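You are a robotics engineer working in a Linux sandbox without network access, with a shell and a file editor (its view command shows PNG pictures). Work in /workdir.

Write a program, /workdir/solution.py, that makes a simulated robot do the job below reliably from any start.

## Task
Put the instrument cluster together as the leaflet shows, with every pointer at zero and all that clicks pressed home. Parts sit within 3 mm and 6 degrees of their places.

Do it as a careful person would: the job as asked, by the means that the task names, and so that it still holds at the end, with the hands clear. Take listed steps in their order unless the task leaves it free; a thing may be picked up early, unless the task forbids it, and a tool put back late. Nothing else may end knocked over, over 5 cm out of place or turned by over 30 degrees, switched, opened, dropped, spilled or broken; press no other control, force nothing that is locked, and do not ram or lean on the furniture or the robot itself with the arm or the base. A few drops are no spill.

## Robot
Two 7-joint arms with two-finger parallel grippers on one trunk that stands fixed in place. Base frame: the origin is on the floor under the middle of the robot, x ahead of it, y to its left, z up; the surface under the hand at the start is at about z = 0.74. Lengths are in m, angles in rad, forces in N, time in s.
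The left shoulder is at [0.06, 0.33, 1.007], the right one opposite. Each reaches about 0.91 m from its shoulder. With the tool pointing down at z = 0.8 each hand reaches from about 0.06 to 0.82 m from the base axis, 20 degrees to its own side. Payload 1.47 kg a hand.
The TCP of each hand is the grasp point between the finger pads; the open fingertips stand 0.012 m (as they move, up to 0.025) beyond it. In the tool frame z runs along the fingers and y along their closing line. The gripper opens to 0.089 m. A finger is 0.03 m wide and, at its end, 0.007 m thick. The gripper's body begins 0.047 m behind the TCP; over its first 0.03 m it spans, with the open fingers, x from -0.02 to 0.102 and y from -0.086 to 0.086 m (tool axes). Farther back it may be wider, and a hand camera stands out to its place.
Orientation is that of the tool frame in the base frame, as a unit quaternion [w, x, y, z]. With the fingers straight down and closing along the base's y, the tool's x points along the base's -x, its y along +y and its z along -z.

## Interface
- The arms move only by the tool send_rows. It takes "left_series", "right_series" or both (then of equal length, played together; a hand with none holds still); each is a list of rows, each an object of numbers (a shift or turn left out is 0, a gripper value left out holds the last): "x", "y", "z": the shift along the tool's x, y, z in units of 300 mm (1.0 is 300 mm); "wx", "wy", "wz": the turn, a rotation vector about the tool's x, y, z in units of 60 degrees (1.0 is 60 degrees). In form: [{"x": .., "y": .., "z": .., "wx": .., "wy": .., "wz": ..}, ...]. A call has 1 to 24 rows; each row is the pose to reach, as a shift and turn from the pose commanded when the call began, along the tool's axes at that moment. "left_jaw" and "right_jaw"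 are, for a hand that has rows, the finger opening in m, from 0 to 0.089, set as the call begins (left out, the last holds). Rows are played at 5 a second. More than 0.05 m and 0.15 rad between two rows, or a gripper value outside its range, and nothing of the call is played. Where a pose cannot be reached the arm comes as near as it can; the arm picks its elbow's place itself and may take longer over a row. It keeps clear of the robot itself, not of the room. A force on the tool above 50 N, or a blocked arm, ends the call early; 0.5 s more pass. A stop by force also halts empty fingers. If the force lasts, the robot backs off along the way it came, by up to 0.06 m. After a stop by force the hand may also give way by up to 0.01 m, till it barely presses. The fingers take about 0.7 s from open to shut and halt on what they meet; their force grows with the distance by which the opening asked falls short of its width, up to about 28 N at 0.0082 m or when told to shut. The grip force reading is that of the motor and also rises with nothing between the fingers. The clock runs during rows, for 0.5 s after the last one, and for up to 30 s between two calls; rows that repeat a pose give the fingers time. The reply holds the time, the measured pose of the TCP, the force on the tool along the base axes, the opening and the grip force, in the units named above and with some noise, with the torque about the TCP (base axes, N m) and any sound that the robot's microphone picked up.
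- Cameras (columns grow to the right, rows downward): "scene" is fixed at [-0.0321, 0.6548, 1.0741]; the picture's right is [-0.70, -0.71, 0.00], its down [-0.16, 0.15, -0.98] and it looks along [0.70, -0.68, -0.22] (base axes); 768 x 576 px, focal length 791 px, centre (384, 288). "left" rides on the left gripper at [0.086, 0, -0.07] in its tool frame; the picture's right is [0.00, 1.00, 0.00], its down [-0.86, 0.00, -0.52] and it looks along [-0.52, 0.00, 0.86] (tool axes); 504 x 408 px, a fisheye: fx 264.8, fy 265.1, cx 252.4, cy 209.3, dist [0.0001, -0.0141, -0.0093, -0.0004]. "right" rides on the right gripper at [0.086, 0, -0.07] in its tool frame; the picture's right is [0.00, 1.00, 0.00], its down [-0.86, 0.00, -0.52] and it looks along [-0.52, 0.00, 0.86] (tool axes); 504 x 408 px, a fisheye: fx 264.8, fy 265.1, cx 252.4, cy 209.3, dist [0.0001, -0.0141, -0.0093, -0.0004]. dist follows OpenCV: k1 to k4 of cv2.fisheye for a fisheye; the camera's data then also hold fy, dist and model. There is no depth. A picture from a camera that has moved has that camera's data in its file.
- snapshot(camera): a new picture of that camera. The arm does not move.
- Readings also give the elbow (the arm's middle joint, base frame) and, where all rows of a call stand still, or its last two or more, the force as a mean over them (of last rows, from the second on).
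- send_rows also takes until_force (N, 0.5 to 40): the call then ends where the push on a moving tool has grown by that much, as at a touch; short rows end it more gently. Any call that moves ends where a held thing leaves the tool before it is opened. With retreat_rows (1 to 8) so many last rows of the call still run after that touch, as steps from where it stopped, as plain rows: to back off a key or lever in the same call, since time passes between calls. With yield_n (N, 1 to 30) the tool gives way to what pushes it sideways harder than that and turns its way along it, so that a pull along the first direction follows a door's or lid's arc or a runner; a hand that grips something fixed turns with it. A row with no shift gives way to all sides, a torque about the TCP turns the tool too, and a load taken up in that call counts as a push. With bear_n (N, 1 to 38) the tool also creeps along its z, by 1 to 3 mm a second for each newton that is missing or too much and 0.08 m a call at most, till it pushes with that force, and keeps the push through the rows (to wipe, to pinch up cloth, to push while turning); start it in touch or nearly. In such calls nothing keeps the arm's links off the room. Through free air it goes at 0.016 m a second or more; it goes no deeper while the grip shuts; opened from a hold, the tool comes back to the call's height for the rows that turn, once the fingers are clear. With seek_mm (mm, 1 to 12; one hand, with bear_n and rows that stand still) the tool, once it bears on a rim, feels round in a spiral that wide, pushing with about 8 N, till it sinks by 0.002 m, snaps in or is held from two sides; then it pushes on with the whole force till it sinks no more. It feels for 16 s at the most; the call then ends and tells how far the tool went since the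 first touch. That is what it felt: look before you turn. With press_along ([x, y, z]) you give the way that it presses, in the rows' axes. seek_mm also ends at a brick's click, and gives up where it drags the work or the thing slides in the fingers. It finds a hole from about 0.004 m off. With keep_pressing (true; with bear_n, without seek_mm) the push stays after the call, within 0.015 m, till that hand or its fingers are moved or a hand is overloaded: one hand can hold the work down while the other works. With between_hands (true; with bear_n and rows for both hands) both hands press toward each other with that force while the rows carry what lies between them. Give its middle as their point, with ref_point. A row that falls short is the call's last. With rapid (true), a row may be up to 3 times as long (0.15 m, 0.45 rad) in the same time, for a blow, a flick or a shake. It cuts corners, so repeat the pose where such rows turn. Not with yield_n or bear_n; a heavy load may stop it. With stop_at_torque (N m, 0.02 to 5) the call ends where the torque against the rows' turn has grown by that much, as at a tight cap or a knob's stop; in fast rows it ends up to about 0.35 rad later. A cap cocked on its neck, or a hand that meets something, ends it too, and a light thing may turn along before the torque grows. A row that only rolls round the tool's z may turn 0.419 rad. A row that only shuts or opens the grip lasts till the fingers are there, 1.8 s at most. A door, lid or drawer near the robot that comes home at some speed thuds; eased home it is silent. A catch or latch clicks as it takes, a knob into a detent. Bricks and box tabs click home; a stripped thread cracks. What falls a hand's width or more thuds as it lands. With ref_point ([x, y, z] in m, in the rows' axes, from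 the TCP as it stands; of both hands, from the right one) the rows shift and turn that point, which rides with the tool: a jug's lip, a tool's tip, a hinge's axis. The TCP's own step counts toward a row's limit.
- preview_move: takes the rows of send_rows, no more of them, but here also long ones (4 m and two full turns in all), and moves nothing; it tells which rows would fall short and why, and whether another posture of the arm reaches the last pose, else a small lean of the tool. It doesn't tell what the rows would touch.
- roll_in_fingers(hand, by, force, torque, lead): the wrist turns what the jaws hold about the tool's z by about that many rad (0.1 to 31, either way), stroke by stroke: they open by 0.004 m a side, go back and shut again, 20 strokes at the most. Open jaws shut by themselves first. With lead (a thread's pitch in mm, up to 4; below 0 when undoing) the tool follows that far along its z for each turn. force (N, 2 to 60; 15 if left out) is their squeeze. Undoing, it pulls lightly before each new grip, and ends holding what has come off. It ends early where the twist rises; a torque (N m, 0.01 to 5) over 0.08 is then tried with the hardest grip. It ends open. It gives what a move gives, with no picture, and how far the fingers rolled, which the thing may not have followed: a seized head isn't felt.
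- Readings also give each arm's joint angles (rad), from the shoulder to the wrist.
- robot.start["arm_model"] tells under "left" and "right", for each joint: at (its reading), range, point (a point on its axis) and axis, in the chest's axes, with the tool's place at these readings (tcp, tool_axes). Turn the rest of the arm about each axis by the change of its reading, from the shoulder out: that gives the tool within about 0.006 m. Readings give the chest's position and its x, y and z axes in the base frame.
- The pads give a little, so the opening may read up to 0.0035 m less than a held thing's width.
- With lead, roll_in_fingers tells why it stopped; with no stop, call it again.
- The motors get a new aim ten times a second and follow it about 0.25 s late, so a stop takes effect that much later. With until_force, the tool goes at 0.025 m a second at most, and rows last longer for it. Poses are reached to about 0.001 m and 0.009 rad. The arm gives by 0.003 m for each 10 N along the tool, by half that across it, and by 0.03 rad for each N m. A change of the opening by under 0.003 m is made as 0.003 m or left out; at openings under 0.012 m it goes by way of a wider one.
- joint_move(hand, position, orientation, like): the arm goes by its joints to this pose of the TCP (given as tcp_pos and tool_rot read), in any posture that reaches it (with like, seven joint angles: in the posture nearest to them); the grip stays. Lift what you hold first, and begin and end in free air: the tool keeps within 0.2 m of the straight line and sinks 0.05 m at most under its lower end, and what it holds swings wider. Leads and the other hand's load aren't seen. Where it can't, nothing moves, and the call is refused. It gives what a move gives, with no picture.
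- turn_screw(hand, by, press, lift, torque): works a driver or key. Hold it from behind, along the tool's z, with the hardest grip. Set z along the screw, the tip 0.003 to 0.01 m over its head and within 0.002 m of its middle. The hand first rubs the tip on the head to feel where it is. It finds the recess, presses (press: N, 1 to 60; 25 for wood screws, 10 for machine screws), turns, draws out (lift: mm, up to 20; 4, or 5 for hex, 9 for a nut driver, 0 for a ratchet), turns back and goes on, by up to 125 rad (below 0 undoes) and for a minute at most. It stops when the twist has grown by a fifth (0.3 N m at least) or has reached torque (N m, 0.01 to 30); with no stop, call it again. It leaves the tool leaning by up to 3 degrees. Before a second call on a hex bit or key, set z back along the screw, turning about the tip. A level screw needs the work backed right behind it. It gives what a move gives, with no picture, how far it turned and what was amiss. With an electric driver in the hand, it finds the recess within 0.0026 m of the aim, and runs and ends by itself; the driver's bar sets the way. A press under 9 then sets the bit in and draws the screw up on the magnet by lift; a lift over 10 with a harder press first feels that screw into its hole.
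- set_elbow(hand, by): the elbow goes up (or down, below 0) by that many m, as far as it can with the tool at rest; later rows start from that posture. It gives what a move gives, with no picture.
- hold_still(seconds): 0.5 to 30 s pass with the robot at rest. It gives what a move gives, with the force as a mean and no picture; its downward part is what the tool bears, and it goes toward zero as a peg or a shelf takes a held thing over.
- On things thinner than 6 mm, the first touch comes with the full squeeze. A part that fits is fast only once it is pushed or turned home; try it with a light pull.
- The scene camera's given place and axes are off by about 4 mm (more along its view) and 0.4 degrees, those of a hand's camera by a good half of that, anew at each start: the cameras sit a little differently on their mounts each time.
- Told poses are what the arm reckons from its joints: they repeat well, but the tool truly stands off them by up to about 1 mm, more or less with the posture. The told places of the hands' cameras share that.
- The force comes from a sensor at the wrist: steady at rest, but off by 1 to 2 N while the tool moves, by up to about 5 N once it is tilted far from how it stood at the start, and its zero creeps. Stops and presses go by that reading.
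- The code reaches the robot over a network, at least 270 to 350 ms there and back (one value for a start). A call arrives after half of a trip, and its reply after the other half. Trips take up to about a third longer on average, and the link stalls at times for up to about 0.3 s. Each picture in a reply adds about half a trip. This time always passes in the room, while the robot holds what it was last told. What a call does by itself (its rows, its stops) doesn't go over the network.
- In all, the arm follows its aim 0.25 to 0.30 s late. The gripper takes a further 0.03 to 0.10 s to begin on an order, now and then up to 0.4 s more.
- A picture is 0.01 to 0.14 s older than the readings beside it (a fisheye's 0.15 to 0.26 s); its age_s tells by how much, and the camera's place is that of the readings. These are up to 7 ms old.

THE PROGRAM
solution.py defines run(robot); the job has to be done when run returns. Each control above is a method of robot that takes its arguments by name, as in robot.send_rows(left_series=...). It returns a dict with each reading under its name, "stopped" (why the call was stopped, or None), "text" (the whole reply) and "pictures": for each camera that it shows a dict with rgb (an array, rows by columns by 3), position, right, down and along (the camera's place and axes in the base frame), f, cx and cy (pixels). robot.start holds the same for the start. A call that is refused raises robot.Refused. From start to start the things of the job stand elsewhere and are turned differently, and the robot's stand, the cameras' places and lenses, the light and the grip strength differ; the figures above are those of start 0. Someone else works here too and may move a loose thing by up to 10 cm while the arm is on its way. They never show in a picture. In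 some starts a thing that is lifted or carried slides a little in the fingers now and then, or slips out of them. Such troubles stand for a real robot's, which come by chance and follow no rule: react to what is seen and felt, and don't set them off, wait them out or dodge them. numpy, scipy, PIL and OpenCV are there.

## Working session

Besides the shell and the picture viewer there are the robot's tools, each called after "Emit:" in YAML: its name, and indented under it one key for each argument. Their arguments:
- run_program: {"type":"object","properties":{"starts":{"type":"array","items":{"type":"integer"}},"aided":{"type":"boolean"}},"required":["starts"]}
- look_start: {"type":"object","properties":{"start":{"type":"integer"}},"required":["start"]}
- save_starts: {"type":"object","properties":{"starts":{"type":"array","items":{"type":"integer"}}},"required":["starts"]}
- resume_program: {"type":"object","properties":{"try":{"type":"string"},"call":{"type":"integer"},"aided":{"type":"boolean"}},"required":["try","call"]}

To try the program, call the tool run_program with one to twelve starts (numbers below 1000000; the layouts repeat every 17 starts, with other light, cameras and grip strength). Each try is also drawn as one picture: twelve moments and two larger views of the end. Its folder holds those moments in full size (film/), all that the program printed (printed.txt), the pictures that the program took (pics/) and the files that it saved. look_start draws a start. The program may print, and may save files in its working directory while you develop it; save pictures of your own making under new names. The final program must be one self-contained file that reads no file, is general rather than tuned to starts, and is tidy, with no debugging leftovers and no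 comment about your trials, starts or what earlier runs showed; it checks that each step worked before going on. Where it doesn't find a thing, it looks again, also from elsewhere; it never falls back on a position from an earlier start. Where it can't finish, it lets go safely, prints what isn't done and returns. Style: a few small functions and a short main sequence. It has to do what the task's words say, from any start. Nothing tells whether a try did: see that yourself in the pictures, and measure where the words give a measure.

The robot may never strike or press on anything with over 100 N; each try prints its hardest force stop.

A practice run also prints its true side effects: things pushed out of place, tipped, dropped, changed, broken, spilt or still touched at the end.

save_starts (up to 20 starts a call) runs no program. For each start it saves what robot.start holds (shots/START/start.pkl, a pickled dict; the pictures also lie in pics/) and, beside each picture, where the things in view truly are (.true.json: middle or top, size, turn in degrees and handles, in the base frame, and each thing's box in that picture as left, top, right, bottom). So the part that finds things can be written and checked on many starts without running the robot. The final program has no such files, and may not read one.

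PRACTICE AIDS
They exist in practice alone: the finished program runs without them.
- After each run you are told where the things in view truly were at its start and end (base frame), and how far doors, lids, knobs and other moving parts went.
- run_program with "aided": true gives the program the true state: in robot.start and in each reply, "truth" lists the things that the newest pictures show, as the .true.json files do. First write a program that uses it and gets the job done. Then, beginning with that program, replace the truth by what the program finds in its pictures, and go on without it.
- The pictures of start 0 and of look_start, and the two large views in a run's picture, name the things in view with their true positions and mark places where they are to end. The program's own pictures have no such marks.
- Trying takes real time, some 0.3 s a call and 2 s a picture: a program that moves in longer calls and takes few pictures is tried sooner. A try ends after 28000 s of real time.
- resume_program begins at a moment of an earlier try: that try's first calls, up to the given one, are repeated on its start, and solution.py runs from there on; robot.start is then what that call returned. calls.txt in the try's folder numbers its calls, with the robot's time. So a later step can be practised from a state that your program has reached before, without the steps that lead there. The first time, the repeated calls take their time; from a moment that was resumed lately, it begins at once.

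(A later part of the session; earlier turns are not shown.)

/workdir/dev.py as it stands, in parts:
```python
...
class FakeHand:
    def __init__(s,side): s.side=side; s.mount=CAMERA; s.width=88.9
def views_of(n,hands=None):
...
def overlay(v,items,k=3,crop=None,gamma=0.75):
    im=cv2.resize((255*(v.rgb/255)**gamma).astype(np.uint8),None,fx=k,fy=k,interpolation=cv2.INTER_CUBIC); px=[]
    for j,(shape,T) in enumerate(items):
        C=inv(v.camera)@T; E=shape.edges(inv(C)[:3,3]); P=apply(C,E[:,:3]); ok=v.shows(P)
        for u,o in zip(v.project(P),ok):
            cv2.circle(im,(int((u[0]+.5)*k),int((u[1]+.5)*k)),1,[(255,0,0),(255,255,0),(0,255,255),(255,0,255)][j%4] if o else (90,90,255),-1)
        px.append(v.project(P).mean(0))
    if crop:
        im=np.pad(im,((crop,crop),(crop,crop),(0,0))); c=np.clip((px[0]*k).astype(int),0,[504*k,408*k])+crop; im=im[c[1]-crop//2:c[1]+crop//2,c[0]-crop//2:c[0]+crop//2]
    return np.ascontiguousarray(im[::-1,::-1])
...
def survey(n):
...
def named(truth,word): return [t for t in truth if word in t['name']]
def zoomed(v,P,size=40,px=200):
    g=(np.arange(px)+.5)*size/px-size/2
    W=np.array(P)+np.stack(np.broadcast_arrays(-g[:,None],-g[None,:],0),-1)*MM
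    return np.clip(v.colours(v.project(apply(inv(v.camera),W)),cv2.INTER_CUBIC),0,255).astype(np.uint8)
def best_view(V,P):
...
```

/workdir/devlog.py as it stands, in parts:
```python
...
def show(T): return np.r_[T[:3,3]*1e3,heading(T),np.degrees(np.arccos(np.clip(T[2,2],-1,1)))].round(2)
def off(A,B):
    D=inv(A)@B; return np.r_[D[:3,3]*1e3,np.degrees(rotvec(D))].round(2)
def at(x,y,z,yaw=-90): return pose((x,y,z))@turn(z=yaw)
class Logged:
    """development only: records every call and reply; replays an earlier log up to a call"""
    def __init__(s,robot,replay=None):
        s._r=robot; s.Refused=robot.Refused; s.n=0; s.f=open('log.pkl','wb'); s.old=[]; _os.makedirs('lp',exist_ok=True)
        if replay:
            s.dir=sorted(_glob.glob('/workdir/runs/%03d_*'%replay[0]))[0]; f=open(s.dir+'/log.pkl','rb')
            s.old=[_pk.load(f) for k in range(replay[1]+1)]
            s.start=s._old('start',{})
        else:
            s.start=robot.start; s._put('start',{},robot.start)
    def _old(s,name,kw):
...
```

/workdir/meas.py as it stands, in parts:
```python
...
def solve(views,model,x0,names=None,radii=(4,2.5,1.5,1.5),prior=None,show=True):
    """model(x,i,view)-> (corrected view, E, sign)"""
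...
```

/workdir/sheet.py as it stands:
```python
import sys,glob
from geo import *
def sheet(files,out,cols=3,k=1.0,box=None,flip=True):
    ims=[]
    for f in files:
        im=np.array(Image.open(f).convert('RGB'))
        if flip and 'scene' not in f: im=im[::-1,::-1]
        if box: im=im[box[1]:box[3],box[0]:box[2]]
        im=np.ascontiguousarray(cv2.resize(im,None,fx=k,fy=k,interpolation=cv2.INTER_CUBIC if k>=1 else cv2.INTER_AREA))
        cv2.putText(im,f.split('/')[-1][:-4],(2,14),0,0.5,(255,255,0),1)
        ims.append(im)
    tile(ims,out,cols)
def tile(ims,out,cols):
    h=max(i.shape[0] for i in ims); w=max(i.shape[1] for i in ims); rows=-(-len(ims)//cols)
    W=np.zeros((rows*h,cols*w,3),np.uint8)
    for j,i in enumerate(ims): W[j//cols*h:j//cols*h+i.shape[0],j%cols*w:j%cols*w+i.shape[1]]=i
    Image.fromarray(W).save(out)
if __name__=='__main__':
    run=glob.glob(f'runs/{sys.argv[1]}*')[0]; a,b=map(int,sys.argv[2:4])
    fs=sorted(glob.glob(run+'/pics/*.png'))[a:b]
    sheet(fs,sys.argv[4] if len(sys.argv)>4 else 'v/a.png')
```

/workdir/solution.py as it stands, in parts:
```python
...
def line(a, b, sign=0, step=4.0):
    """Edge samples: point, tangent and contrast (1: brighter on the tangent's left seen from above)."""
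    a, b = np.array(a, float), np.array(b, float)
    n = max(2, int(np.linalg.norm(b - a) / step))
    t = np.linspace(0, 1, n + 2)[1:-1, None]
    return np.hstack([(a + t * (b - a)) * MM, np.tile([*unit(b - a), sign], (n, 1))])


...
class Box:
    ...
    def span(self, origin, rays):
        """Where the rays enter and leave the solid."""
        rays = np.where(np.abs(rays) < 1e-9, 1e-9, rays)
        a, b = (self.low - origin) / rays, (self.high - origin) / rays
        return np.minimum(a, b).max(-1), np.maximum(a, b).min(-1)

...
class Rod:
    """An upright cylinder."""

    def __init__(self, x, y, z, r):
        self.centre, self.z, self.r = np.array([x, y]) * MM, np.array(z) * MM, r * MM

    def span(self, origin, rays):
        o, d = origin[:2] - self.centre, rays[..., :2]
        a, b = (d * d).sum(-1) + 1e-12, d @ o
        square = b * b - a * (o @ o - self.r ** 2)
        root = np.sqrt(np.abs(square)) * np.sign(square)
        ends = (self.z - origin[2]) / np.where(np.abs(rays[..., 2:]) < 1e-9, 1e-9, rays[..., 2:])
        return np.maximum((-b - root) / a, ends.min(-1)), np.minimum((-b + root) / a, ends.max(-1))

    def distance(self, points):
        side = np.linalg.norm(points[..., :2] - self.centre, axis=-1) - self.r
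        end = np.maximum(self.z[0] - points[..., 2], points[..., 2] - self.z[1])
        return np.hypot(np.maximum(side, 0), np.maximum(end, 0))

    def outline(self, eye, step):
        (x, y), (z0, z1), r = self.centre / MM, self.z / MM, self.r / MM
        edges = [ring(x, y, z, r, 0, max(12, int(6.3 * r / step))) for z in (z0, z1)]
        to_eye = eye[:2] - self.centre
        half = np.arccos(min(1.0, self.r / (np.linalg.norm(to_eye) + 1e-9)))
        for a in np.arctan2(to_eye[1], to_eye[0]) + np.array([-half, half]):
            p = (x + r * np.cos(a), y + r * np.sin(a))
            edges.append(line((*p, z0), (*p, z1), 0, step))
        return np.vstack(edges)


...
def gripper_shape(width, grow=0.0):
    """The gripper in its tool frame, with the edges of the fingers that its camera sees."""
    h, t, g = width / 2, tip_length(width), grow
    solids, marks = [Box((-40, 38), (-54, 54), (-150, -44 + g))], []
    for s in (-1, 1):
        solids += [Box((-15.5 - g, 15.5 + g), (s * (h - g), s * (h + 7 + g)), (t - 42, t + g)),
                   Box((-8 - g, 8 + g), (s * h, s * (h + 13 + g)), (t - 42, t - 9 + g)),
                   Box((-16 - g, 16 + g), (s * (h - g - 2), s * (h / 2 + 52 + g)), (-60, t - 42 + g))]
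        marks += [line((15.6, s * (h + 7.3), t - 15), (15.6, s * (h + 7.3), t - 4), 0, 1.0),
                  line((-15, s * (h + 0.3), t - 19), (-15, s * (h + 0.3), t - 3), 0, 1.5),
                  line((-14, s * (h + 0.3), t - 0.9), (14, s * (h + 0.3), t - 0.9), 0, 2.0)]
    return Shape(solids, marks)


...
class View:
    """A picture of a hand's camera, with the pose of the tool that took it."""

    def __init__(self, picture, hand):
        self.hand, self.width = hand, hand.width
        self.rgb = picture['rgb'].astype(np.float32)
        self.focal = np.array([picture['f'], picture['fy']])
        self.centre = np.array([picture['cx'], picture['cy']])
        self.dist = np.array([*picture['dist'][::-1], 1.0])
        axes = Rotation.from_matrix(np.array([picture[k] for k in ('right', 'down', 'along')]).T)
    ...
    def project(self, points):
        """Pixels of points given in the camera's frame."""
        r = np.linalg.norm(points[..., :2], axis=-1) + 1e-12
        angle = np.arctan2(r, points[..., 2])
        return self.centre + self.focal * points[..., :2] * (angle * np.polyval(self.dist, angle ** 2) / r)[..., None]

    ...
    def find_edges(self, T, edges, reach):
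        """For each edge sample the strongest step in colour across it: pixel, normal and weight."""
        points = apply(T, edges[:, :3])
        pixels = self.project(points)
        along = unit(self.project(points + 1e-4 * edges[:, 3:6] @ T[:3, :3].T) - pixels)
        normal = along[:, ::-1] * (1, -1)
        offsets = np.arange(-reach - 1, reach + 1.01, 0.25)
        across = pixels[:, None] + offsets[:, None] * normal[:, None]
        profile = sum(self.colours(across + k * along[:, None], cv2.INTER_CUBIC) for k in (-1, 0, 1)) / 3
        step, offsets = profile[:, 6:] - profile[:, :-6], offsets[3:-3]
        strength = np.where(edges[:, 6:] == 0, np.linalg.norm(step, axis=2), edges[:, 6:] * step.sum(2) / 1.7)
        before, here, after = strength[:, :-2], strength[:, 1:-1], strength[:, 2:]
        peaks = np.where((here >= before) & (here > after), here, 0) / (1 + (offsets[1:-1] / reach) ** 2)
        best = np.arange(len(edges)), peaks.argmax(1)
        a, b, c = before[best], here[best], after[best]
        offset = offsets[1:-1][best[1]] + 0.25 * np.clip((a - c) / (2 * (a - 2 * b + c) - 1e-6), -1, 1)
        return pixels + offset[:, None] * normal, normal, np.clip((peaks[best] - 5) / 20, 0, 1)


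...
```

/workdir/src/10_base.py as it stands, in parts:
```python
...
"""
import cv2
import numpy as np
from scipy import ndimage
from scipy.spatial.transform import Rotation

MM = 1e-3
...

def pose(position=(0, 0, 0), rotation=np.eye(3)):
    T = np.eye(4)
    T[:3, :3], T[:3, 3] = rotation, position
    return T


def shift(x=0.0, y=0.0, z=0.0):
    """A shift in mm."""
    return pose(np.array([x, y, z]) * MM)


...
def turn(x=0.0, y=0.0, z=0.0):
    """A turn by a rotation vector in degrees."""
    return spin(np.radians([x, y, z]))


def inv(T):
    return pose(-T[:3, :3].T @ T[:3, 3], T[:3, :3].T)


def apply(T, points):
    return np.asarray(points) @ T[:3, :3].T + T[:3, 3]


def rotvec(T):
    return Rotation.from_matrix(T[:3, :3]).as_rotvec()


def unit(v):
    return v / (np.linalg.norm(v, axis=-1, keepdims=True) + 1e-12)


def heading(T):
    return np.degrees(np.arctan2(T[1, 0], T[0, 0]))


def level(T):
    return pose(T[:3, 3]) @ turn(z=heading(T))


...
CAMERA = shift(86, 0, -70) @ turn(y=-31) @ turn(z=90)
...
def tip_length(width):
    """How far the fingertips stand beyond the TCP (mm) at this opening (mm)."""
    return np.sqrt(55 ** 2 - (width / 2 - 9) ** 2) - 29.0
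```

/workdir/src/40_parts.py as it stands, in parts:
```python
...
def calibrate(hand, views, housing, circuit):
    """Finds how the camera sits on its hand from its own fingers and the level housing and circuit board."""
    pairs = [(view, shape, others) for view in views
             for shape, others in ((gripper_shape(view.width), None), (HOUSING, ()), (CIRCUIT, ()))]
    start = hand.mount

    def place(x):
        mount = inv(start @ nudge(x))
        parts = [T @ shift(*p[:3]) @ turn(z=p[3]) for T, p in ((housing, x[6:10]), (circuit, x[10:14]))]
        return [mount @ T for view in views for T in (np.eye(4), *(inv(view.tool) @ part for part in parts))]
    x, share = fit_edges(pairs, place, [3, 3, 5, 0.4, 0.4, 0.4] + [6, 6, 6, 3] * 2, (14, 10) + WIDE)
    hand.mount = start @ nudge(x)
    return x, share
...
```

View /workdir/v/a.png

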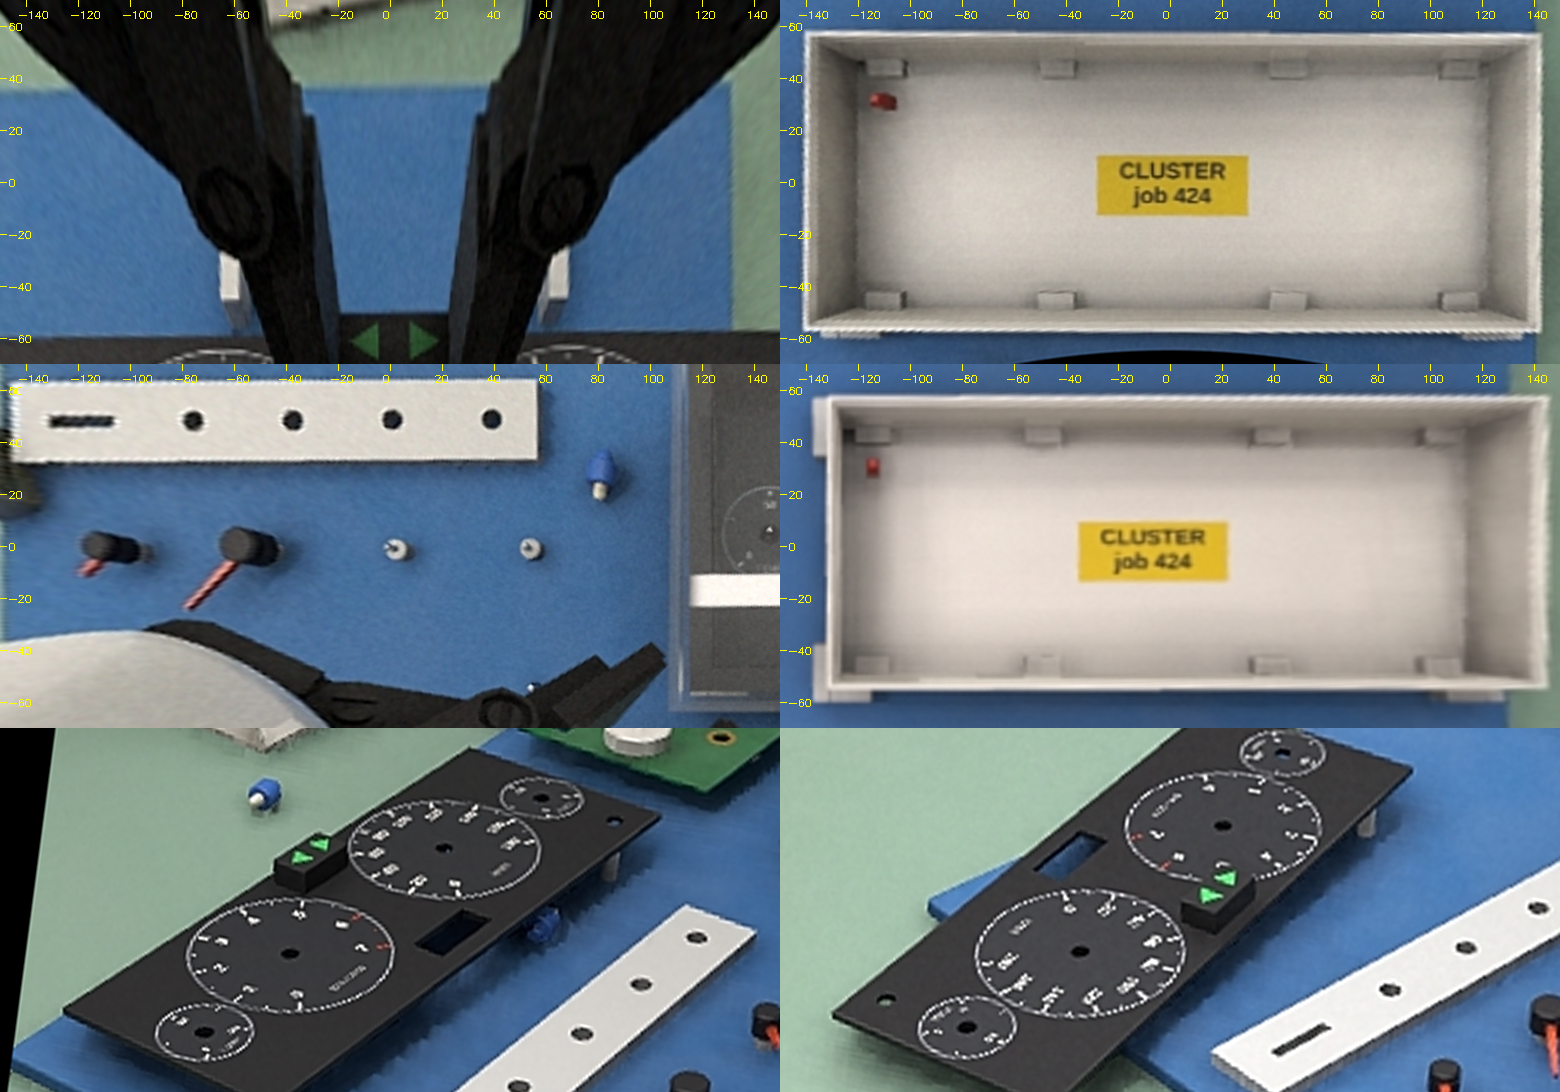

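```bash
cd /workdir && mkdir -p old && cp -r src old/src_ctx2 && mv e[0-9]*.py m[0-9].py t[1-6].py x[0-9].py old/ && python3 - <<'EOF'
s=open('src/10_base.py').read()
s=s.replace("from scipy import ndimage\n","from scipy.optimize import minimize\n")
s=s.replace('''def heading(T):''','''def grid(xs, ys):
    """Points in the plane z = 0, rows by columns, from coordinates in mm."""
    return np.stack(np.broadcast_arrays(xs[None], ys[:, None], 0.0), -1) * MM


def heading(T):''')
s=s.replace('''def level(T):''','''def tilt(T):
    return np.degrees(np.arccos(np.clip(T[2, 2], -1, 1)))


def level(T):''')
open('src/10_base.py','w').write(s)
EOF
cat > src/15_shapes.py <<'EOF'


# ---------------------------------------------------------------- shapes

# A colour is log(red / green), log(blue / green), their tolerance, and the range of log(green), all against white.
BLUE, GREEN = (-0.47, 0.41, 0.09, -2.0, 0.2), (-0.52, -0.32, 0.22, -2.0, 0.2)
MINT, GLASS = (-0.19, -0.07, 0.07, -1.2, 0.5), (-0.29, 0.32, 0.08, -1.5, 0.2)
WHITE, BLACK = (-0.02, 0.02, 0.14, -0.6, 2.0), (-0.03, 0.07, 0.25, -5.0, -0.75)
GREY, OLIVE = (-0.04, 0.06, 0.12, -1.0, 0.2), (-0.07, -0.2, 0.12, -1.2, 0.3)
COBALT, IVORY = (-0.47, 0.60, 0.11, -2.0, 0.2), (0.0, -0.04, 0.24, -0.7, 2.0)
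RED, ORANGE = (1.15, 0.0, 0.65, -3.0, 0.2), (0.65, -0.1, 0.62, -1.5, 0.5)


def line(a, b, sign=0, step=4.0):
    """Edge samples: point, tangent and contrast (1: brighter on the tangent's left seen from above)."""
    a, b = np.array(a, float), np.array(b, float)
    n = max(2, int(np.linalg.norm(b - a) / step))
    t = np.linspace(0, 1, n + 2)[1:-1, None]
    return np.hstack([(a + t * (b - a)) * MM, np.tile([*unit(b - a), sign], (n, 1))])


def frame(x, y, z, w, h, sign=0, step=4.0):
    corners = [(x + i * w / 2, y + j * h / 2, z) for i, j in ((-1, -1), (1, -1), (1, 1), (-1, 1))]
    return np.vstack([line(corners[k - 1], corners[k], sign, step) for k in range(4)])


def ring(x, y, z, r, sign=0, n=16):
    a = np.arange(n) * 2 * np.pi / n
    c, s, one = np.cos(a), np.sin(a), np.ones(n)
    return np.stack([(x + r * c) * MM, (y + r * s) * MM, z * one * MM, -s, c, 0 * one, sign * one], 1)


def slab(origin, rays, low, high, axis):
    along = np.where(np.abs(rays[..., axis]) < 1e-9, 1e-9, rays[..., axis])
    a, b = (low - origin[axis]) / along, (high - origin[axis]) / along
    return np.minimum(a, b), np.maximum(a, b)


class Box:
    def __init__(self, x, y, z, colour=None):
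        self.low, self.high = np.sort([x, y, z], 1).T * MM
        self.colour, self.hull = colour, np.array([(a, b, c) for a in x for b in y for c in z]) * MM

    def span(self, origin, rays):
        """Where the rays enter and leave the solid."""
        enter, leave = zip(*(slab(origin, rays, self.low[k], self.high[k], k) for k in range(3)))
        return np.max(enter, 0), np.min(leave, 0)

    def gap(self, points):
        """The least sideways distance to points that the box comes to or passes when it moves along z."""
        points = points[points[:, 2] < self.high[2] + 0.7 * MM, :2]
        outside = np.maximum(0, np.maximum(self.low[:2] - points, points - self.high[:2]))
        return np.hypot(*outside.T).min(initial=1.0) / MM


class Rod:
    """An upright cylinder."""

    def __init__(self, x, y, z, r, colour=None):
        self.centre, self.z, self.r = np.array([x, y]) * MM, np.array(z) * MM, r * MM
        self.colour, self.hull = colour, np.vstack([ring(x, y, end, r)[:, :3] for end in z])

    def span(self, origin, rays):
        o, d = origin[:2] - self.centre, rays[..., :2]
        a, b = d[..., 0] ** 2 + d[..., 1] ** 2 + 1e-14, d @ o
        square = b * b - a * (o @ o - self.r ** 2)
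        root = np.sqrt(np.abs(square)) * np.sign(square)
        enter, leave = slab(origin, rays, *self.z, 2)
        return np.maximum((-b - root) / a, enter), np.minimum((-b + root) / a, leave)


class Shape:
    """Solids, some of them coloured, with the edges that mark them and the ways in which they can lie."""

    def __init__(self, name, solids, marks=(), rests=(np.eye(4),)):
        self.name, self.solids, self.rests = name, solids, rests
        self.marks = np.vstack(marks) if marks else None
        self.hull = np.vstack([solid.hull for solid in solids])
        self.middle = (self.hull.min(0) + self.hull.max(0)) / 2
        self.radius = np.linalg.norm(self.hull - self.middle, axis=1).max()
        self.colours = list(dict.fromkeys(solid.colour for solid in solids if solid.colour))

    def cast(self, eye, rays):
        """How far the rays go to the shape, and the number of the colour that they meet (-1: none)."""
        depth, paint = np.full(rays.shape[:-1], np.inf), np.full(rays.shape[:-1], -1)
        for solid in self.solids:
            enter, leave = solid.span(eye, rays)
            first = (enter > 0) & (enter < leave) & (enter < depth)
            depth[first], paint[first] = enter[first], self.colours.index(solid.colour) if solid.colour else -1
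        return depth, paint

    def hides(self, eye, points, margin=0.6 * MM):
        depth = np.linalg.norm(points - eye, axis=-1)
        rays, hidden = (points - eye) / depth[..., None], np.zeros(depth.shape, bool)
        for solid in self.solids:
            enter, leave = solid.span(eye, rays)
            hidden |= (enter > 0) & (np.minimum(leave, depth) - enter > margin)
        return hidden

    def gap(self, points):
        return min(solid.gap(points) for solid in self.solids)


def gripper_shape(width, grow=0.0):
    """The gripper in its tool frame, with the edges of the fingers that its camera sees."""
    h, t, g = width / 2, tip_length(width), grow
    solids, marks = [Box((-40, 38), (-54, 54), (-150, -44 + g)), Box((38, 112), (-22, 22), (-110, -50))], []
    for s in (-1, 1):
        solids += [Box((-15.5 - g, 15.5 + g), (s * (h - g), s * (h + 7 + g)), (t - 42, t + g)),
                   Box((-8 - g, 8 + g), (s * h, s * (h + 13 + g)), (t - 42, t - 9 + g)),
                   Box((-16 - g, 16 + g), (s * (h - g - 2), s * (h / 2 + 52 + g)), (-60, t - 42 + g))]
        marks += [line((15.6, s * (h + 7.3), t - 15), (15.6, s * (h + 7.3), t - 4), 0, 1.0),
                  line((-15, s * (h + 0.3), t - 19), (-15, s * (h + 0.3), t - 3), 0, 1.5),
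                  line((-14, s * (h + 0.3), t - 0.9), (14, s * (h + 0.3), t - 0.9), 0, 2.0)]
    return Shape('gripper', solids, marks)


def walls(x, y, z, thick, colour=None):
    return ([Box((-x, x), (s * y, s * (y - thick)), z, colour) for s in (-1, 1)]
            + [Box((s * x, s * (x - thick)), (-y, y), z, colour) for s in (-1, 1)])


def mirrored(*places):
    return [(s * x, y) for x, y in places for s in (-1, 1)]


def pointer_shape(name, radius, length):
    """The origin is on top of the hub, and the needle lies along x."""
    return Shape(name, [Rod(0, 0, (-10, 0), radius, BLACK), Box((radius, length), (-1.1, 1.1), (-6, -4.5), ORANGE)])


SOCKETS, SPINDLES = mirrored((21, 27), (79, -29)), mirrored((48, 6), (105, -2))
SLOT, STEM, LYING = (0, -33), (108, -36), turn(x=90)

HOUSING = Shape('housing', walls(128, 52, (-30, 0), 2, WHITE) + [Box((-126, 126), (-50, 50), (-30, -28), WHITE)],
                [frame(0, 0, 0, 256, 104, 1), frame(0, 0, 0, 252, 100, -1)])
CIRCUIT = Shape('circuit board', [Box((-124, 124), (-48, 48), (-1.6, 0), GREEN), Rod(*STEM, (0, 50), 1.6)]
                + [Rod(*p, (0, 8), 14.4, WHITE) for p in SPINDLES] + [Rod(*p, (8, 24), 1.2) for p in SPINDLES],
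                [frame(0, 0, 0, 248, 96, step=8), frame(*SLOT, 0, 24.8, 3.7, -1, 3)]
                + [ring(*p, 0, 3.6, -1, 12) for p in SOCKETS] + [ring(*p, 8, 14.5, 1, 24) for p in SPINDLES])
DIAL = Shape('dial plate', [Box((-124, 124), (-48, 48), (-2, 0), BLACK), Box((-14, 14), (29, 43), (0, 11), BLACK)]
             + [Box((x * 80, x * 100), (y * 38, y * 46), (-19, -2)) for x in (-1, 1) for y in (-1, 1)],
             [frame(0, 0, 0, 248, 96, step=6), frame(*SLOT, 0, 31.7, 13.7)]
             + [ring(*p, 0, r + d * 0.45, d, 24) for p, r in zip(SPINDLES, (37.75, 37.75, 16.75, 16.75))
                for d in (-1, 1)])
HOOD = Shape('hood', walls(131, 55, (-23, 0), 7, BLACK),
             [frame(0, 0, z, w, h) for z, w, h in ((0, 262, 110), (0, 248, 96), (-23, 262, 110))])
LENS = Shape('lens', [Box((-134, 134), (-58, 58), (-11, 0), GLASS), Rod(*STEM, (0, 0.3), 6.5, BLACK)],
             [ring(*STEM, 0.3, 6.5, -1, 24), ring(*STEM, 0.3, 3.7, 1, 12), line((-134, -58, 0), (134, -58, 0), 1)])
LAMP = Shape('lamp', [Rod(0, 0, (-4.5, 0), 3.25, COBALT), Rod(0, 0, (0, 9), 5.75, COBALT),
                      Rod(0, 0, (9, 14), 2.5, IVORY)], rests=[LYING])
DISPLAY = Shape('display', [Box((-17, 17), (-8, 8), (0, 15), GREY), Box((-16, 16), (-5.5, 7), (15, 15.05), OLIVE),
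                            Box((-12, 12), (-1.5, 1.5), (-4.5, 0), BLACK)],
                [frame(0, 0, z, w, h, 0, 1.5) for z, w, h in ((0, 34, 16), (15, 34, 16), (-4.5, 24, 3))]
                + [line((x, y, 0), (x, y, 15), 0, 1.5) for x in (-17, 17) for y in (-8, 8)], [LYING, np.eye(4)])
BUTTON = Shape('button', [Rod(0, 0, (-13, 0), 5.5, RED)])
LONG, SHORT = pointer_shape('long pointer', 7, 35), pointer_shape('short pointer', 5.5, 16)

# The kit board has the frame of the housing that stands on it; the leaflet's origin is the middle of its foot.
BOARD = Shape('kit board', [Box((-423, 147), (-93, 217), (-38, -30)), Box((-407.8, -196.2), (36, 68), (-30, -24))]
              + [Box((x * 58, x * 66), (104, 196), (-30, -18)) for x in (-1, 1)]
              + [Box((x * 110, x * 137), (y * 35, y * 60), (-30, -16)) for x in (-1, 1) for y in (-1, 1)]
              + [Rod(-200 - 54 * k, 0, (-30, -18), 4) for k in range(4)] + [Rod(-200, -55, (-30, -20), 2)],
              [frame(-138, 62, -30, 570, 310, -1, 6), frame(-302, 52, -24, 211.5, 32, 1)])
FOOT = Shape('leaflet', [Box((-210, 210), (0, 30), (0, 1), WHITE), Box((-210, 210), (-20, 0), (0, 1), MINT)])
LEAFLET = Shape('leaflet', [Box((-240, 240), (0, 10), (0, 330))])
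EOF
cat > src/20_vision.py <<'EOF'


# ---------------------------------------------------------------- pictures

class View:
    """A picture of a hand's camera, with the pose of the tool that took it."""

    def __init__(self, picture, hand):
        self.hand, self.width, self.maps = hand, hand.width, {}
        self.rgb = picture['rgb'].astype(np.float32)
        self.focal = np.array([picture['f'], picture['fy']])
        self.centre = np.array([picture['cx'], picture['cy']])
        self.dist = np.array([*picture['dist'][::-1], 1.0])
        axes = Rotation.from_matrix(np.array([picture[k] for k in ('right', 'down', 'along')]).T)
        self.tool = pose(picture['position'], axes.as_matrix()) @ inv(CAMERA)
        self.gripper = gripper_shape(self.width, grow=1.2)
        red, green, blue = np.log(cv2.GaussianBlur(self.rgb, (0, 0), 0.6) + 3).transpose(2, 0, 1)
        self.tint = np.dstack([red - green, blue - green, green])

    @property
    def camera(self):
        return self.tool @ self.hand.mount

    def project(self, points):
        """Pixels of points given in the camera's frame."""
        r = np.linalg.norm(points[..., :2], axis=-1) + 1e-12
        angle = np.arctan2(r, points[..., 2])
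        return self.centre + self.focal * points[..., :2] * (angle * np.polyval(self.dist, angle ** 2) / r)[..., None]

    def shows(self, points, others=()):
        """Which points of the camera's frame are in the picture and hidden by neither the gripper nor other things."""
        pixels, size = self.project(points), np.array(self.rgb.shape[1::-1])
        seen = ((pixels > 3) & (pixels < size - 4)).all(-1) & (unit(points)[..., 2] > 0.53)
        seen &= ~self.gripper.hides(self.hand.mount[:3, 3], apply(self.hand.mount, points), 0.0)
        for shape, where in others:
            into = inv(where) @ self.camera
            seen &= ~shape.hides(into[:3, 3], apply(into, points))
        return seen

    def white(self):
        """The tint of white in this camera, from the blue of the kit boards."""
        tints, blue = self.tint.reshape(-1, 3), np.array(BLUE[:2])
        for tolerance in (0.25, 0.15, 0.08, 0.05, 0.05):
            near = tints[(np.abs(tints[:, :2] - blue) < tolerance).all(1) & (tints[:, 2] > 3.3)]
            if len(near) < 1500:
                return None
            blue = np.median(near[:, :2], 0)
        return np.median(near, 0) - (*BLUE[:2], -0.48)

    def likeness(self, colour, pixels):
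        """How like a colour the picture is at these pixels, from 0 to 1."""
        if colour not in self.maps:
            u, v, light = (self.tint - self.hand.white).transpose(2, 0, 1)
            off = ((u - colour[0]) ** 2 + (v - colour[1]) ** 2) / colour[2] ** 2
            within = np.clip(0.5 + 4 * np.minimum(light - colour[3], colour[4] - light), 0, 1)
            self.maps[colour] = (within / (1 + off ** 2)).astype(np.float32)
        return sample(self.maps[colour], pixels)

    def find_edges(self, T, edges, reach):
        """For each edge sample the strongest step in colour across it: pixel, normal and weight."""
        points = apply(T, edges[:, :3])
        pixels = self.project(points)
        along = unit(self.project(points + 1e-4 * edges[:, 3:6] @ T[:3, :3].T) - pixels)
        normal = along[:, ::-1] * (1, -1)
        offsets = np.arange(-reach - 1, reach + 1.01, 0.25)
        across = pixels[:, None] + offsets[:, None] * normal[:, None]
        profile = sum(sample(self.rgb, across + k * along[:, None], cv2.INTER_CUBIC) for k in (-1, 0, 1)) / 3
        step, offsets = profile[:, 6:] - profile[:, :-6], offsets[3:-3]
        strength = np.where(edges[:, 6:] == 0, np.linalg.norm(step, axis=2), edges[:, 6:] * step.sum(2) / 1.7)
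        before, here, after = strength[:, :-2], strength[:, 1:-1], strength[:, 2:]
        peaks = np.where((here >= before) & (here > after), here, 0) / (1 + (offsets[1:-1] / reach) ** 2)
        best = np.arange(len(edges)), peaks.argmax(1)
        a, b, c = before[best], here[best], after[best]
        offset = offsets[1:-1][best[1]] + 0.25 * np.clip((a - c) / (2 * (a - 2 * b + c) - 1e-6), -1, 1)
        return pixels + offset[:, None] * normal, normal, np.clip((peaks[best] - 5) / 20, 0, 1)


def sample(image, pixels, how=cv2.INTER_LINEAR):
    return cv2.remap(image, pixels.astype(np.float32), None, how)


# ---------------------------------------------------------------- finding parts

@lru_cache(None)
def template(shape, rest):
    """A resting shape seen from above: its pose over the ground, pixel size, height, and a mask for each colour."""
    T = shape.rests[rest] @ pose(-shape.middle)
    T = pose((0, 0, -apply(T, shape.hull)[:, 2].min())) @ T
    pixel = float(np.clip(shape.radius / MM / 14, 1.1, 3.5))
    count = int(shape.radius / MM / pixel) + 5
    steps = (np.arange(3 * (2 * count + 1)) - 3 * count - 1) * pixel / 3
    eye = apply(inv(T), (0, 0, 20.0))
    depth, paint = shape.cast(eye, unit(apply(inv(T), grid(steps, steps)) - eye))
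    masks = {}
    for k, colour in enumerate(shape.colours):
        inner = (paint == k).astype(np.float32)
        if inner.sum() > 30:
            outer = cv2.dilate(inner, cv2.getStructuringElement(cv2.MORPH_ELLIPSE, (21, 21))) - inner
            masks[colour] = 9 * cv2.resize(inner / inner.sum() - outer / outer.sum(), (2 * count + 1,) * 2,
                                           interpolation=cv2.INTER_AREA)
    return T, pixel, 20 - np.median(depth[paint >= 0]), masks


def sightings(view, shape, ground, centre, reach, count=6):
    """The places within reach mm of a centre that look most like a shape resting at this height, with scores."""
    found = []
    for rest in range(len(shape.rests)):
        T, pixel, height, masks = template(shape, rest)
        steps = np.arange(-reach, reach, pixel)
        plane = grid(steps, steps) + (*centre[:2], ground + height)
        points = apply(inv(view.camera), plane)
        seen, pixels = view.shows(points), view.project(points)
        layers = {colour: view.likeness(colour, pixels) * seen for colour in masks}
        yaws, scores = np.arange(0, 360, 15 if shape.radius < 0.05 else 4), []
        for yaw in yaws:
            score = 0
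            for colour, mask in masks.items():
                about = cv2.getRotationMatrix2D((len(mask) // 2,) * 2, -float(yaw), 1)
                score += cv2.filter2D(layers[colour], -1, cv2.warpAffine(mask, about, mask.shape),
                                      borderType=cv2.BORDER_CONSTANT) / len(masks)
            scores.append(score)
        best, way = np.max(scores, 0), yaws[np.argmax(scores, 0)]
        for _ in range(count):
            row, column = np.unravel_index(best.argmax(), best.shape)
            place = pose((*plane[row, column, :2], ground)) @ turn(z=way[row, column]) @ T
            found.append((float(best[row, column]), place))
            cv2.circle(best, (int(column), int(row)), int(shape.radius / MM / pixel), -1, -1)
    return sorted(found, key=lambda item: -item[0])


def fit_edges(pairs, place, spread, reaches):
    """Finds the parameters x for which the marks of shapes best match pictures.

    pairs holds (view, shape, other things in the way); place(x) gives each shape's pose in
    its camera, and spread how far each parameter is expected to be from zero.
    Returns x and the share of the edges that were found where they belong.
    """
    spread = np.asarray(spread, float)
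    x, share = np.zeros(len(spread)), 0.0
    for reach in reaches:
        found = []
        for k, ((view, shape, others), T) in enumerate(zip(pairs, place(x))):
            edges = shape.marks
            if others is not None:
                edges = edges[~shape.hides(inv(T)[:3, 3], edges[:, :3]) & view.shows(apply(T, edges[:, :3]), others)]
            if len(edges) > 8:
                found.append((k, view, edges[:, :3], *view.find_edges(T, edges, reach)))
        if not found:
            return x, 0.0

        def misses(x):
            poses = place(x)
            return np.concatenate([((view.project(apply(poses[k], points)) - pixels) * normal).sum(1)
                                   for k, view, points, pixels, normal, _ in found])
        clear = np.concatenate([f[-1] for f in found])
        miss, change = misses(x), np.zeros(len(x))
        slopes = np.stack([(misses(x + 0.01 * e) - miss) / 0.01 for e in np.eye(len(x))], 1)
        for scale in (0.6, 0.4, 0.25, 0.2, 0.2):
            weight = 4 * clear / (1 + ((miss + slopes @ change) / (scale * reach)) ** 2) ** 2
            change = -np.linalg.solve(slopes.T * weight @ slopes + np.diag(spread ** -2),
                                      slopes.T * weight @ miss + x / spread ** 2)
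        x = x + change
        share = np.mean((clear > 0.15) & (np.abs(miss + slopes @ change) < 0.7))
    return x, share


def nudge(x):
    return shift(*x[:3]) @ turn(*x[3:6])


FIXED = 1e-3
FLAT = (5, 5, 2, FIXED, FIXED, 4)
FREE = (5, 5, 5, 3, 3, 4)
WIDE, NARROW = (7, 5, 3.5, 2.5, 1.5, 1.5), (3, 2, 1.5, 1.5)


def locate(views, shape, guess, spread=FLAT, reaches=WIDE, others=()):
    """A part's pose near a guess, by its edges, and how well it matches; spread is along and about its axes."""
    cameras = [inv(view.camera) @ guess for view in views]
    x, share = fit_edges([(view, shape, others) for view in views],
                         lambda x: [C @ nudge(x) for C in cameras], spread, reaches)
    return guess @ nudge(x), share


class Patch:
    """The part of a picture round a small thing: rays, and for each colour the evidence along them."""

    def __init__(self, view, shape, guess, colours, others):
        centre, half = apply(inv(view.camera) @ guess, shape.middle), shape.radius / MM + 6
        self.shape, self.eye, self.distance = shape, view.camera[:3, 3], np.linalg.norm(centre)
        across = unit(np.cross(centre, (0.4, 1, 0)))
        facing = pose(centre, np.transpose([across, np.cross(unit(centre), across), unit(centre)]))
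        steps = np.linspace(-half, half, 90)
        points = apply(facing, grid(steps, steps))
        seen, pixels = view.shows(points, others), view.project(points)
        self.rays, self.cell = unit(points[seen]) @ view.camera[:3, :3].T, (steps[1] - steps[0]) ** 2
        self.evidence = np.array([(view.likeness(colour, pixels)[seen] - 0.5) * (colour in colours)
                                  for colour in shape.colours] + [np.zeros(seen.sum())])

    def paint(self, T):
        """The colour that the shape shows along each ray at this pose, and the evidence for it in mm^2."""
        paint = self.shape.cast(apply(inv(T), self.eye), self.rays @ T[:3, :3])[1]
        scale = (np.linalg.norm(apply(T, self.shape.middle) - self.eye) / self.distance) ** 2
        return paint, self.evidence[paint, np.arange(len(paint))] * self.cell * scale


def match(views, shape, guess, spread, colours=None, others=()):
    """A small part's pose near a guess, by its colours, and how well it matches."""
    colours, spread = colours or shape.colours, np.array(spread, float)
    patches = [Patch(view, shape, guess, colours, others) for view in views]
    axes = np.diag(np.minimum(spread, [1.5] * 3 + [8] * 3))[spread > FIXED]

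    def posed(steps):
        return guess @ pose(shape.middle) @ nudge(steps @ axes) @ pose(-shape.middle)

    def cost(steps):
        return 0.5 * ((steps @ axes / spread) ** 2).sum() - sum(p.paint(posed(steps))[1].sum() for p in patches)
    steps = np.zeros(len(axes))
    for size in (1.5, 0.4):
        simplex = np.vstack([steps, steps + size * np.eye(len(axes))])
        steps = minimize(cost, steps, method='Nelder-Mead',
                         options=dict(initial_simplex=simplex, xatol=size / 12, fatol=1.0, maxfev=160)).x
    fits = [0.5 + evidence.sum() / patch.cell / max(np.isin(paint, counted).sum(), 1)
            for patch in patches for paint, evidence in [patch.paint(posed(steps))]
            for counted in [[shape.colours.index(colour) for colour in colours]] if (paint >= 0).sum() > 60]
    return posed(steps), min(fits, default=0.0)


def calibrate(hand, views, housing, circuit):
    """Finds how the camera sits on its hand from its own fingers and the level housing and circuit board."""
    pairs = [(view, shape, others) for view in views
             for shape, others in ((gripper_shape(view.width), None), (HOUSING, ()), (CIRCUIT, ()))]
    start = hand.mount

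    def place(x):
        mount = inv(start @ nudge(x))
        parts = [T @ shift(*p[:3]) @ turn(z=p[3]) for T, p in ((housing, x[6:10]), (circuit, x[10:14]))]
        return [mount @ T for view in views for T in (np.eye(4), *(inv(view.tool) @ part for part in parts))]
    x, share = fit_edges(pairs, place, [3, 3, 5, 0.4, 0.4, 0.4] + [6, 6, 6, 3] * 2, (14, 10) + WIDE)
    hand.mount = start @ nudge(x)
    return x, share
EOF
rm src/40_parts.py
sed -i 's/^import cv2$/from functools import lru_cache\n\nimport cv2/' src/10_base.py
python3 - <<'EOF'
s=open('/workdir/dev.py').read()
s=s.replace("v.colours(v.project(apply(inv(v.camera),W)),cv2.INTER_CUBIC)","sample(v.rgb,v.project(apply(inv(v.camera),W)),cv2.INTER_CUBIC)")
s=s.replace("s.width=88.9","s.width=88.9; s.white=None")
s=s.replace("""C=inv(v.camera)@T; E=shape.edges(inv(C)[:3,3]); P""","""C=inv(v.camera)@T; E=shape.marks if shape.marks is not None else shape.hull; P""")
s+='''
def off(A,B):
    D=inv(A)@B; return np.r_[D[:3,3]*1e3,np.degrees(rotvec(D))].round(2)
def truepose(t,shape):
    return pose(t['centre'])@turn(z=t['yaw'])@pose(-shape.middle)
def ready(n):
    "survey views of a layout with calibrated, white balanced hands"
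    V,hands,T=survey(n); V=[v for v in V if v.call>0]; H=truepose(named(T,'housing')[0],HOUSING)
    for c,h in hands.items():
        W=[v for v in V if v.side==c]; h.white=W[-2].white(); h.cal=calibrate(h,W[-2:],H,H@shift(0,150,-16.4))
        h.housing=locate(W[-2:],HOUSING,H)[0]
    return V,hands,T,H
'''
open('/workdir/dev.py','w').write(s)
EOF
cat > t8.py <<'EOF'
from dev import *
import time
for n in range(17):
    V,hands,T,H=ready(n)
    L=[v for v in V if v.side=='left']
    print(n,'cal',[ (h.cal[0][:6].round(1).tolist(),round(h.cal[1],2)) for h in hands.values()],[off(H,h.housing)[[0,1,2,5]].round(1).tolist() for h in hands.values()])
    print('    white spread',np.ptp([w for w in (v.white() for v in L) if w is not None],axis=0).round(2))
EOF
python3 t8.py
```

```text
0 cal [([1.1, 1.4, -5.5, -0.0, 0.1, 0.3], np.float64(0.98)), ([0.8, -0.6, -0.1, -0.2, 0.1, -0.1], np.float64(0.97))] [[0.2, 0.2, 0.2, -0.0], [-0.2, -0.6, 0.6, -0.0]]
    white spread [0.01 0.01 0.23]
1 cal [([-1.4, 2.0, -1.5, -0.1, -0.1, 0.0], np.float64(0.91)), ([-1.8, -2.2, 2.1, -0.3, 0.1, -0.2], np.float64(0.95))] [[-0.4, -0.7, -0.4, -0.2], [0.7, -0.6, -1.3, -0.2]]
    white spread [0.01 0.   0.2 ]
2 cal [([-0.9, -0.2, -0.1, -0.0, 0.2, 0.4], np.float64(0.97)), ([1.3, 2.7, -0.8, 0.1, 0.2, -0.1], np.float64(0.98))] [[0.6, 0.6, -0.2, -0.1], [0.2, -0.0, -0.2, -0.1]]
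    white spread [0.02 0.01 0.19]
3 cal [([1.2, -0.1, -0.4, 0.2, 0.2, 0.1], np.float64(0.92)), ([-1.5, -1.0, -2.9, -0.1, 0.0, -0.2], np.float64(0.94))] [[0.2, 0.8, -0.5, -0.1], [1.4, 0.4, -0.2, -0.0]]
    white spread [0.01 0.01 0.29]
4 cal [([-1.0, 1.6, 1.6, -0.0, -0.1, -0.1], np.float64(0.91)), ([2.0, 1.5, 3.1, -0.1, 0.2, -0.0], np.float64(0.96))] [[0.8, -0.2, -0.2, 0.1], [0.3, -0.8, -1.0, 0.2]]
    white spread [0.01 0.01 0.3 ]
5 cal [([3.0, 2.4, -2.7, -0.0, 0.1, -0.1], np.float64(0.89)), ([-0.4, 2.1, 2.9, 0.0, 0.1, -0.1], np.float64(0.96))] [[0.9, -0.0, 0.5, -0.0], [-0.2, -0.6, -0.3, 0.0]]
    white spread [0.02 0.   0.16]
6 cal [([0.3, -1.0, -6.4, -0.1, 0.1, 0.1], np.float64(0.73)), ([-0.6, 2.4, -3.0, -0.2, 0.2, -0.0], np.float64(0.82))] [[-0.8, 0.3, 0.3, -0.2], [0.3, 0.8, 0.2, -0.0]]
    white spread [0.02 0.01 0.15]
7 cal [([1.5, 1.0, 3.6, -0.1, 0.2, -0.0], np.float64(0.97)), ([2.6, -3.3, -2.6, -0.0, -0.2, -0.0], np.float64(0.92))] [[0.2, -1.4, -1.4, 0.0], [0.0, 0.2, -0.3, -0.1]]
    white spread [0.01 0.01 0.16]
8 cal [([-0.9, 1.7, 5.6, -0.0, 0.3, -0.0], np.float64(0.97)), ([0.0, 1.2, 3.0, -0.0, -0.1, 0.2], np.float64(0.97))] [[0.2, 1.3, 0.8, -0.3], [0.8, 0.9, -0.4, -0.1]]
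    white spread [0.01 0.01 0.17]
9 cal [([-0.6, 1.2, 0.7, -0.4, 0.2, -0.0], np.float64(0.97)), ([1.5, 0.5, 2.0, 0.1, 0.2, 0.1], np.float64(0.95))] [[1.1, -0.0, -0.2, 0.0], [0.6, 0.4, 0.1, -0.0]]
    white spread [0.02 0.01 0.22]
10 cal [([-1.3, 1.1, -2.2, -0.0, 0.2, 0.0], np.float64(0.96)), ([1.0, 0.5, 4.1, 0.2, 0.4, 0.0], np.float64(0.95))] [[0.5, 0.2, -1.0, 0.0], [0.7, 0.5, -0.1, 0.1]]
    white spread [0.01 0.01 0.22]
11 cal [([-0.3, -0.5, 3.0, 0.1, -0.3, 0.2], np.float64(0.9)), ([-1.0, -1.5, 5.2, -0.2, 0.3, -0.2], np.float64(0.8))] [[-0.9, 2.0, 0.3, -0.2], [0.6, 0.0, -0.0, 0.1]]
    white spread [0.01 0.01 0.21]
12 cal [([1.9, 0.8, -2.9, -0.2, -0.0, 0.2], np.float64(0.94)), ([-0.1, -1.0, -5.2, 0.0, 0.2, -0.2], np.float64(0.89))] [[0.5, 0.6, -0.0, -0.1], [0.2, 0.4, 0.4, -0.1]]
    white spread [0.02 0.01 0.19]
13 cal [([-0.6, -1.0, -0.2, -0.0, -0.2, -0.3], np.float64(0.9)), ([-0.1, 3.0, -2.0, -0.0, 0.2, -0.0], np.float64(0.97))] [[-1.6, 0.5, 0.3, -0.0], [-0.2, 1.4, 0.4, 0.0]]
    white spread [0.02 0.01 0.28]
14 cal [([0.2, -1.4, -1.3, -0.2, 0.1, -0.1], np.float64(0.95)), ([-0.4, 0.6, 5.7, -0.3, 0.1, -0.2], np.float64(0.97))] [[-1.6, 0.3, -0.6, -0.0], [-1.5, -0.0, -0.2, -0.0]]
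    white spread [0.01 0.01 0.29]
15 cal [([-2.4, -0.7, 0.4, -0.1, 0.1, -0.1], np.float64(0.88)), ([0.9, -1.8, 4.3, -0.2, 0.5, -0.1], np.float64(0.87))] [[-1.2, -0.2, 0.6, 0.6], [0.3, 0.4, -0.6, 0.1]]
    white spread [0.01 0.01 0.16]
16 cal [([-0.1, -1.3, -0.4, -0.1, 0.2, -0.0], np.float64(0.98)), ([2.1, 1.3, -4.0, -0.1, 0.1, -0.1], np.float64(0.94))] [[-1.4, 1.0, -0.6, 0.2], [0.5, 0.3, -0.2, 0.1]]
    white spread [0.01 0.01 0.16]
```

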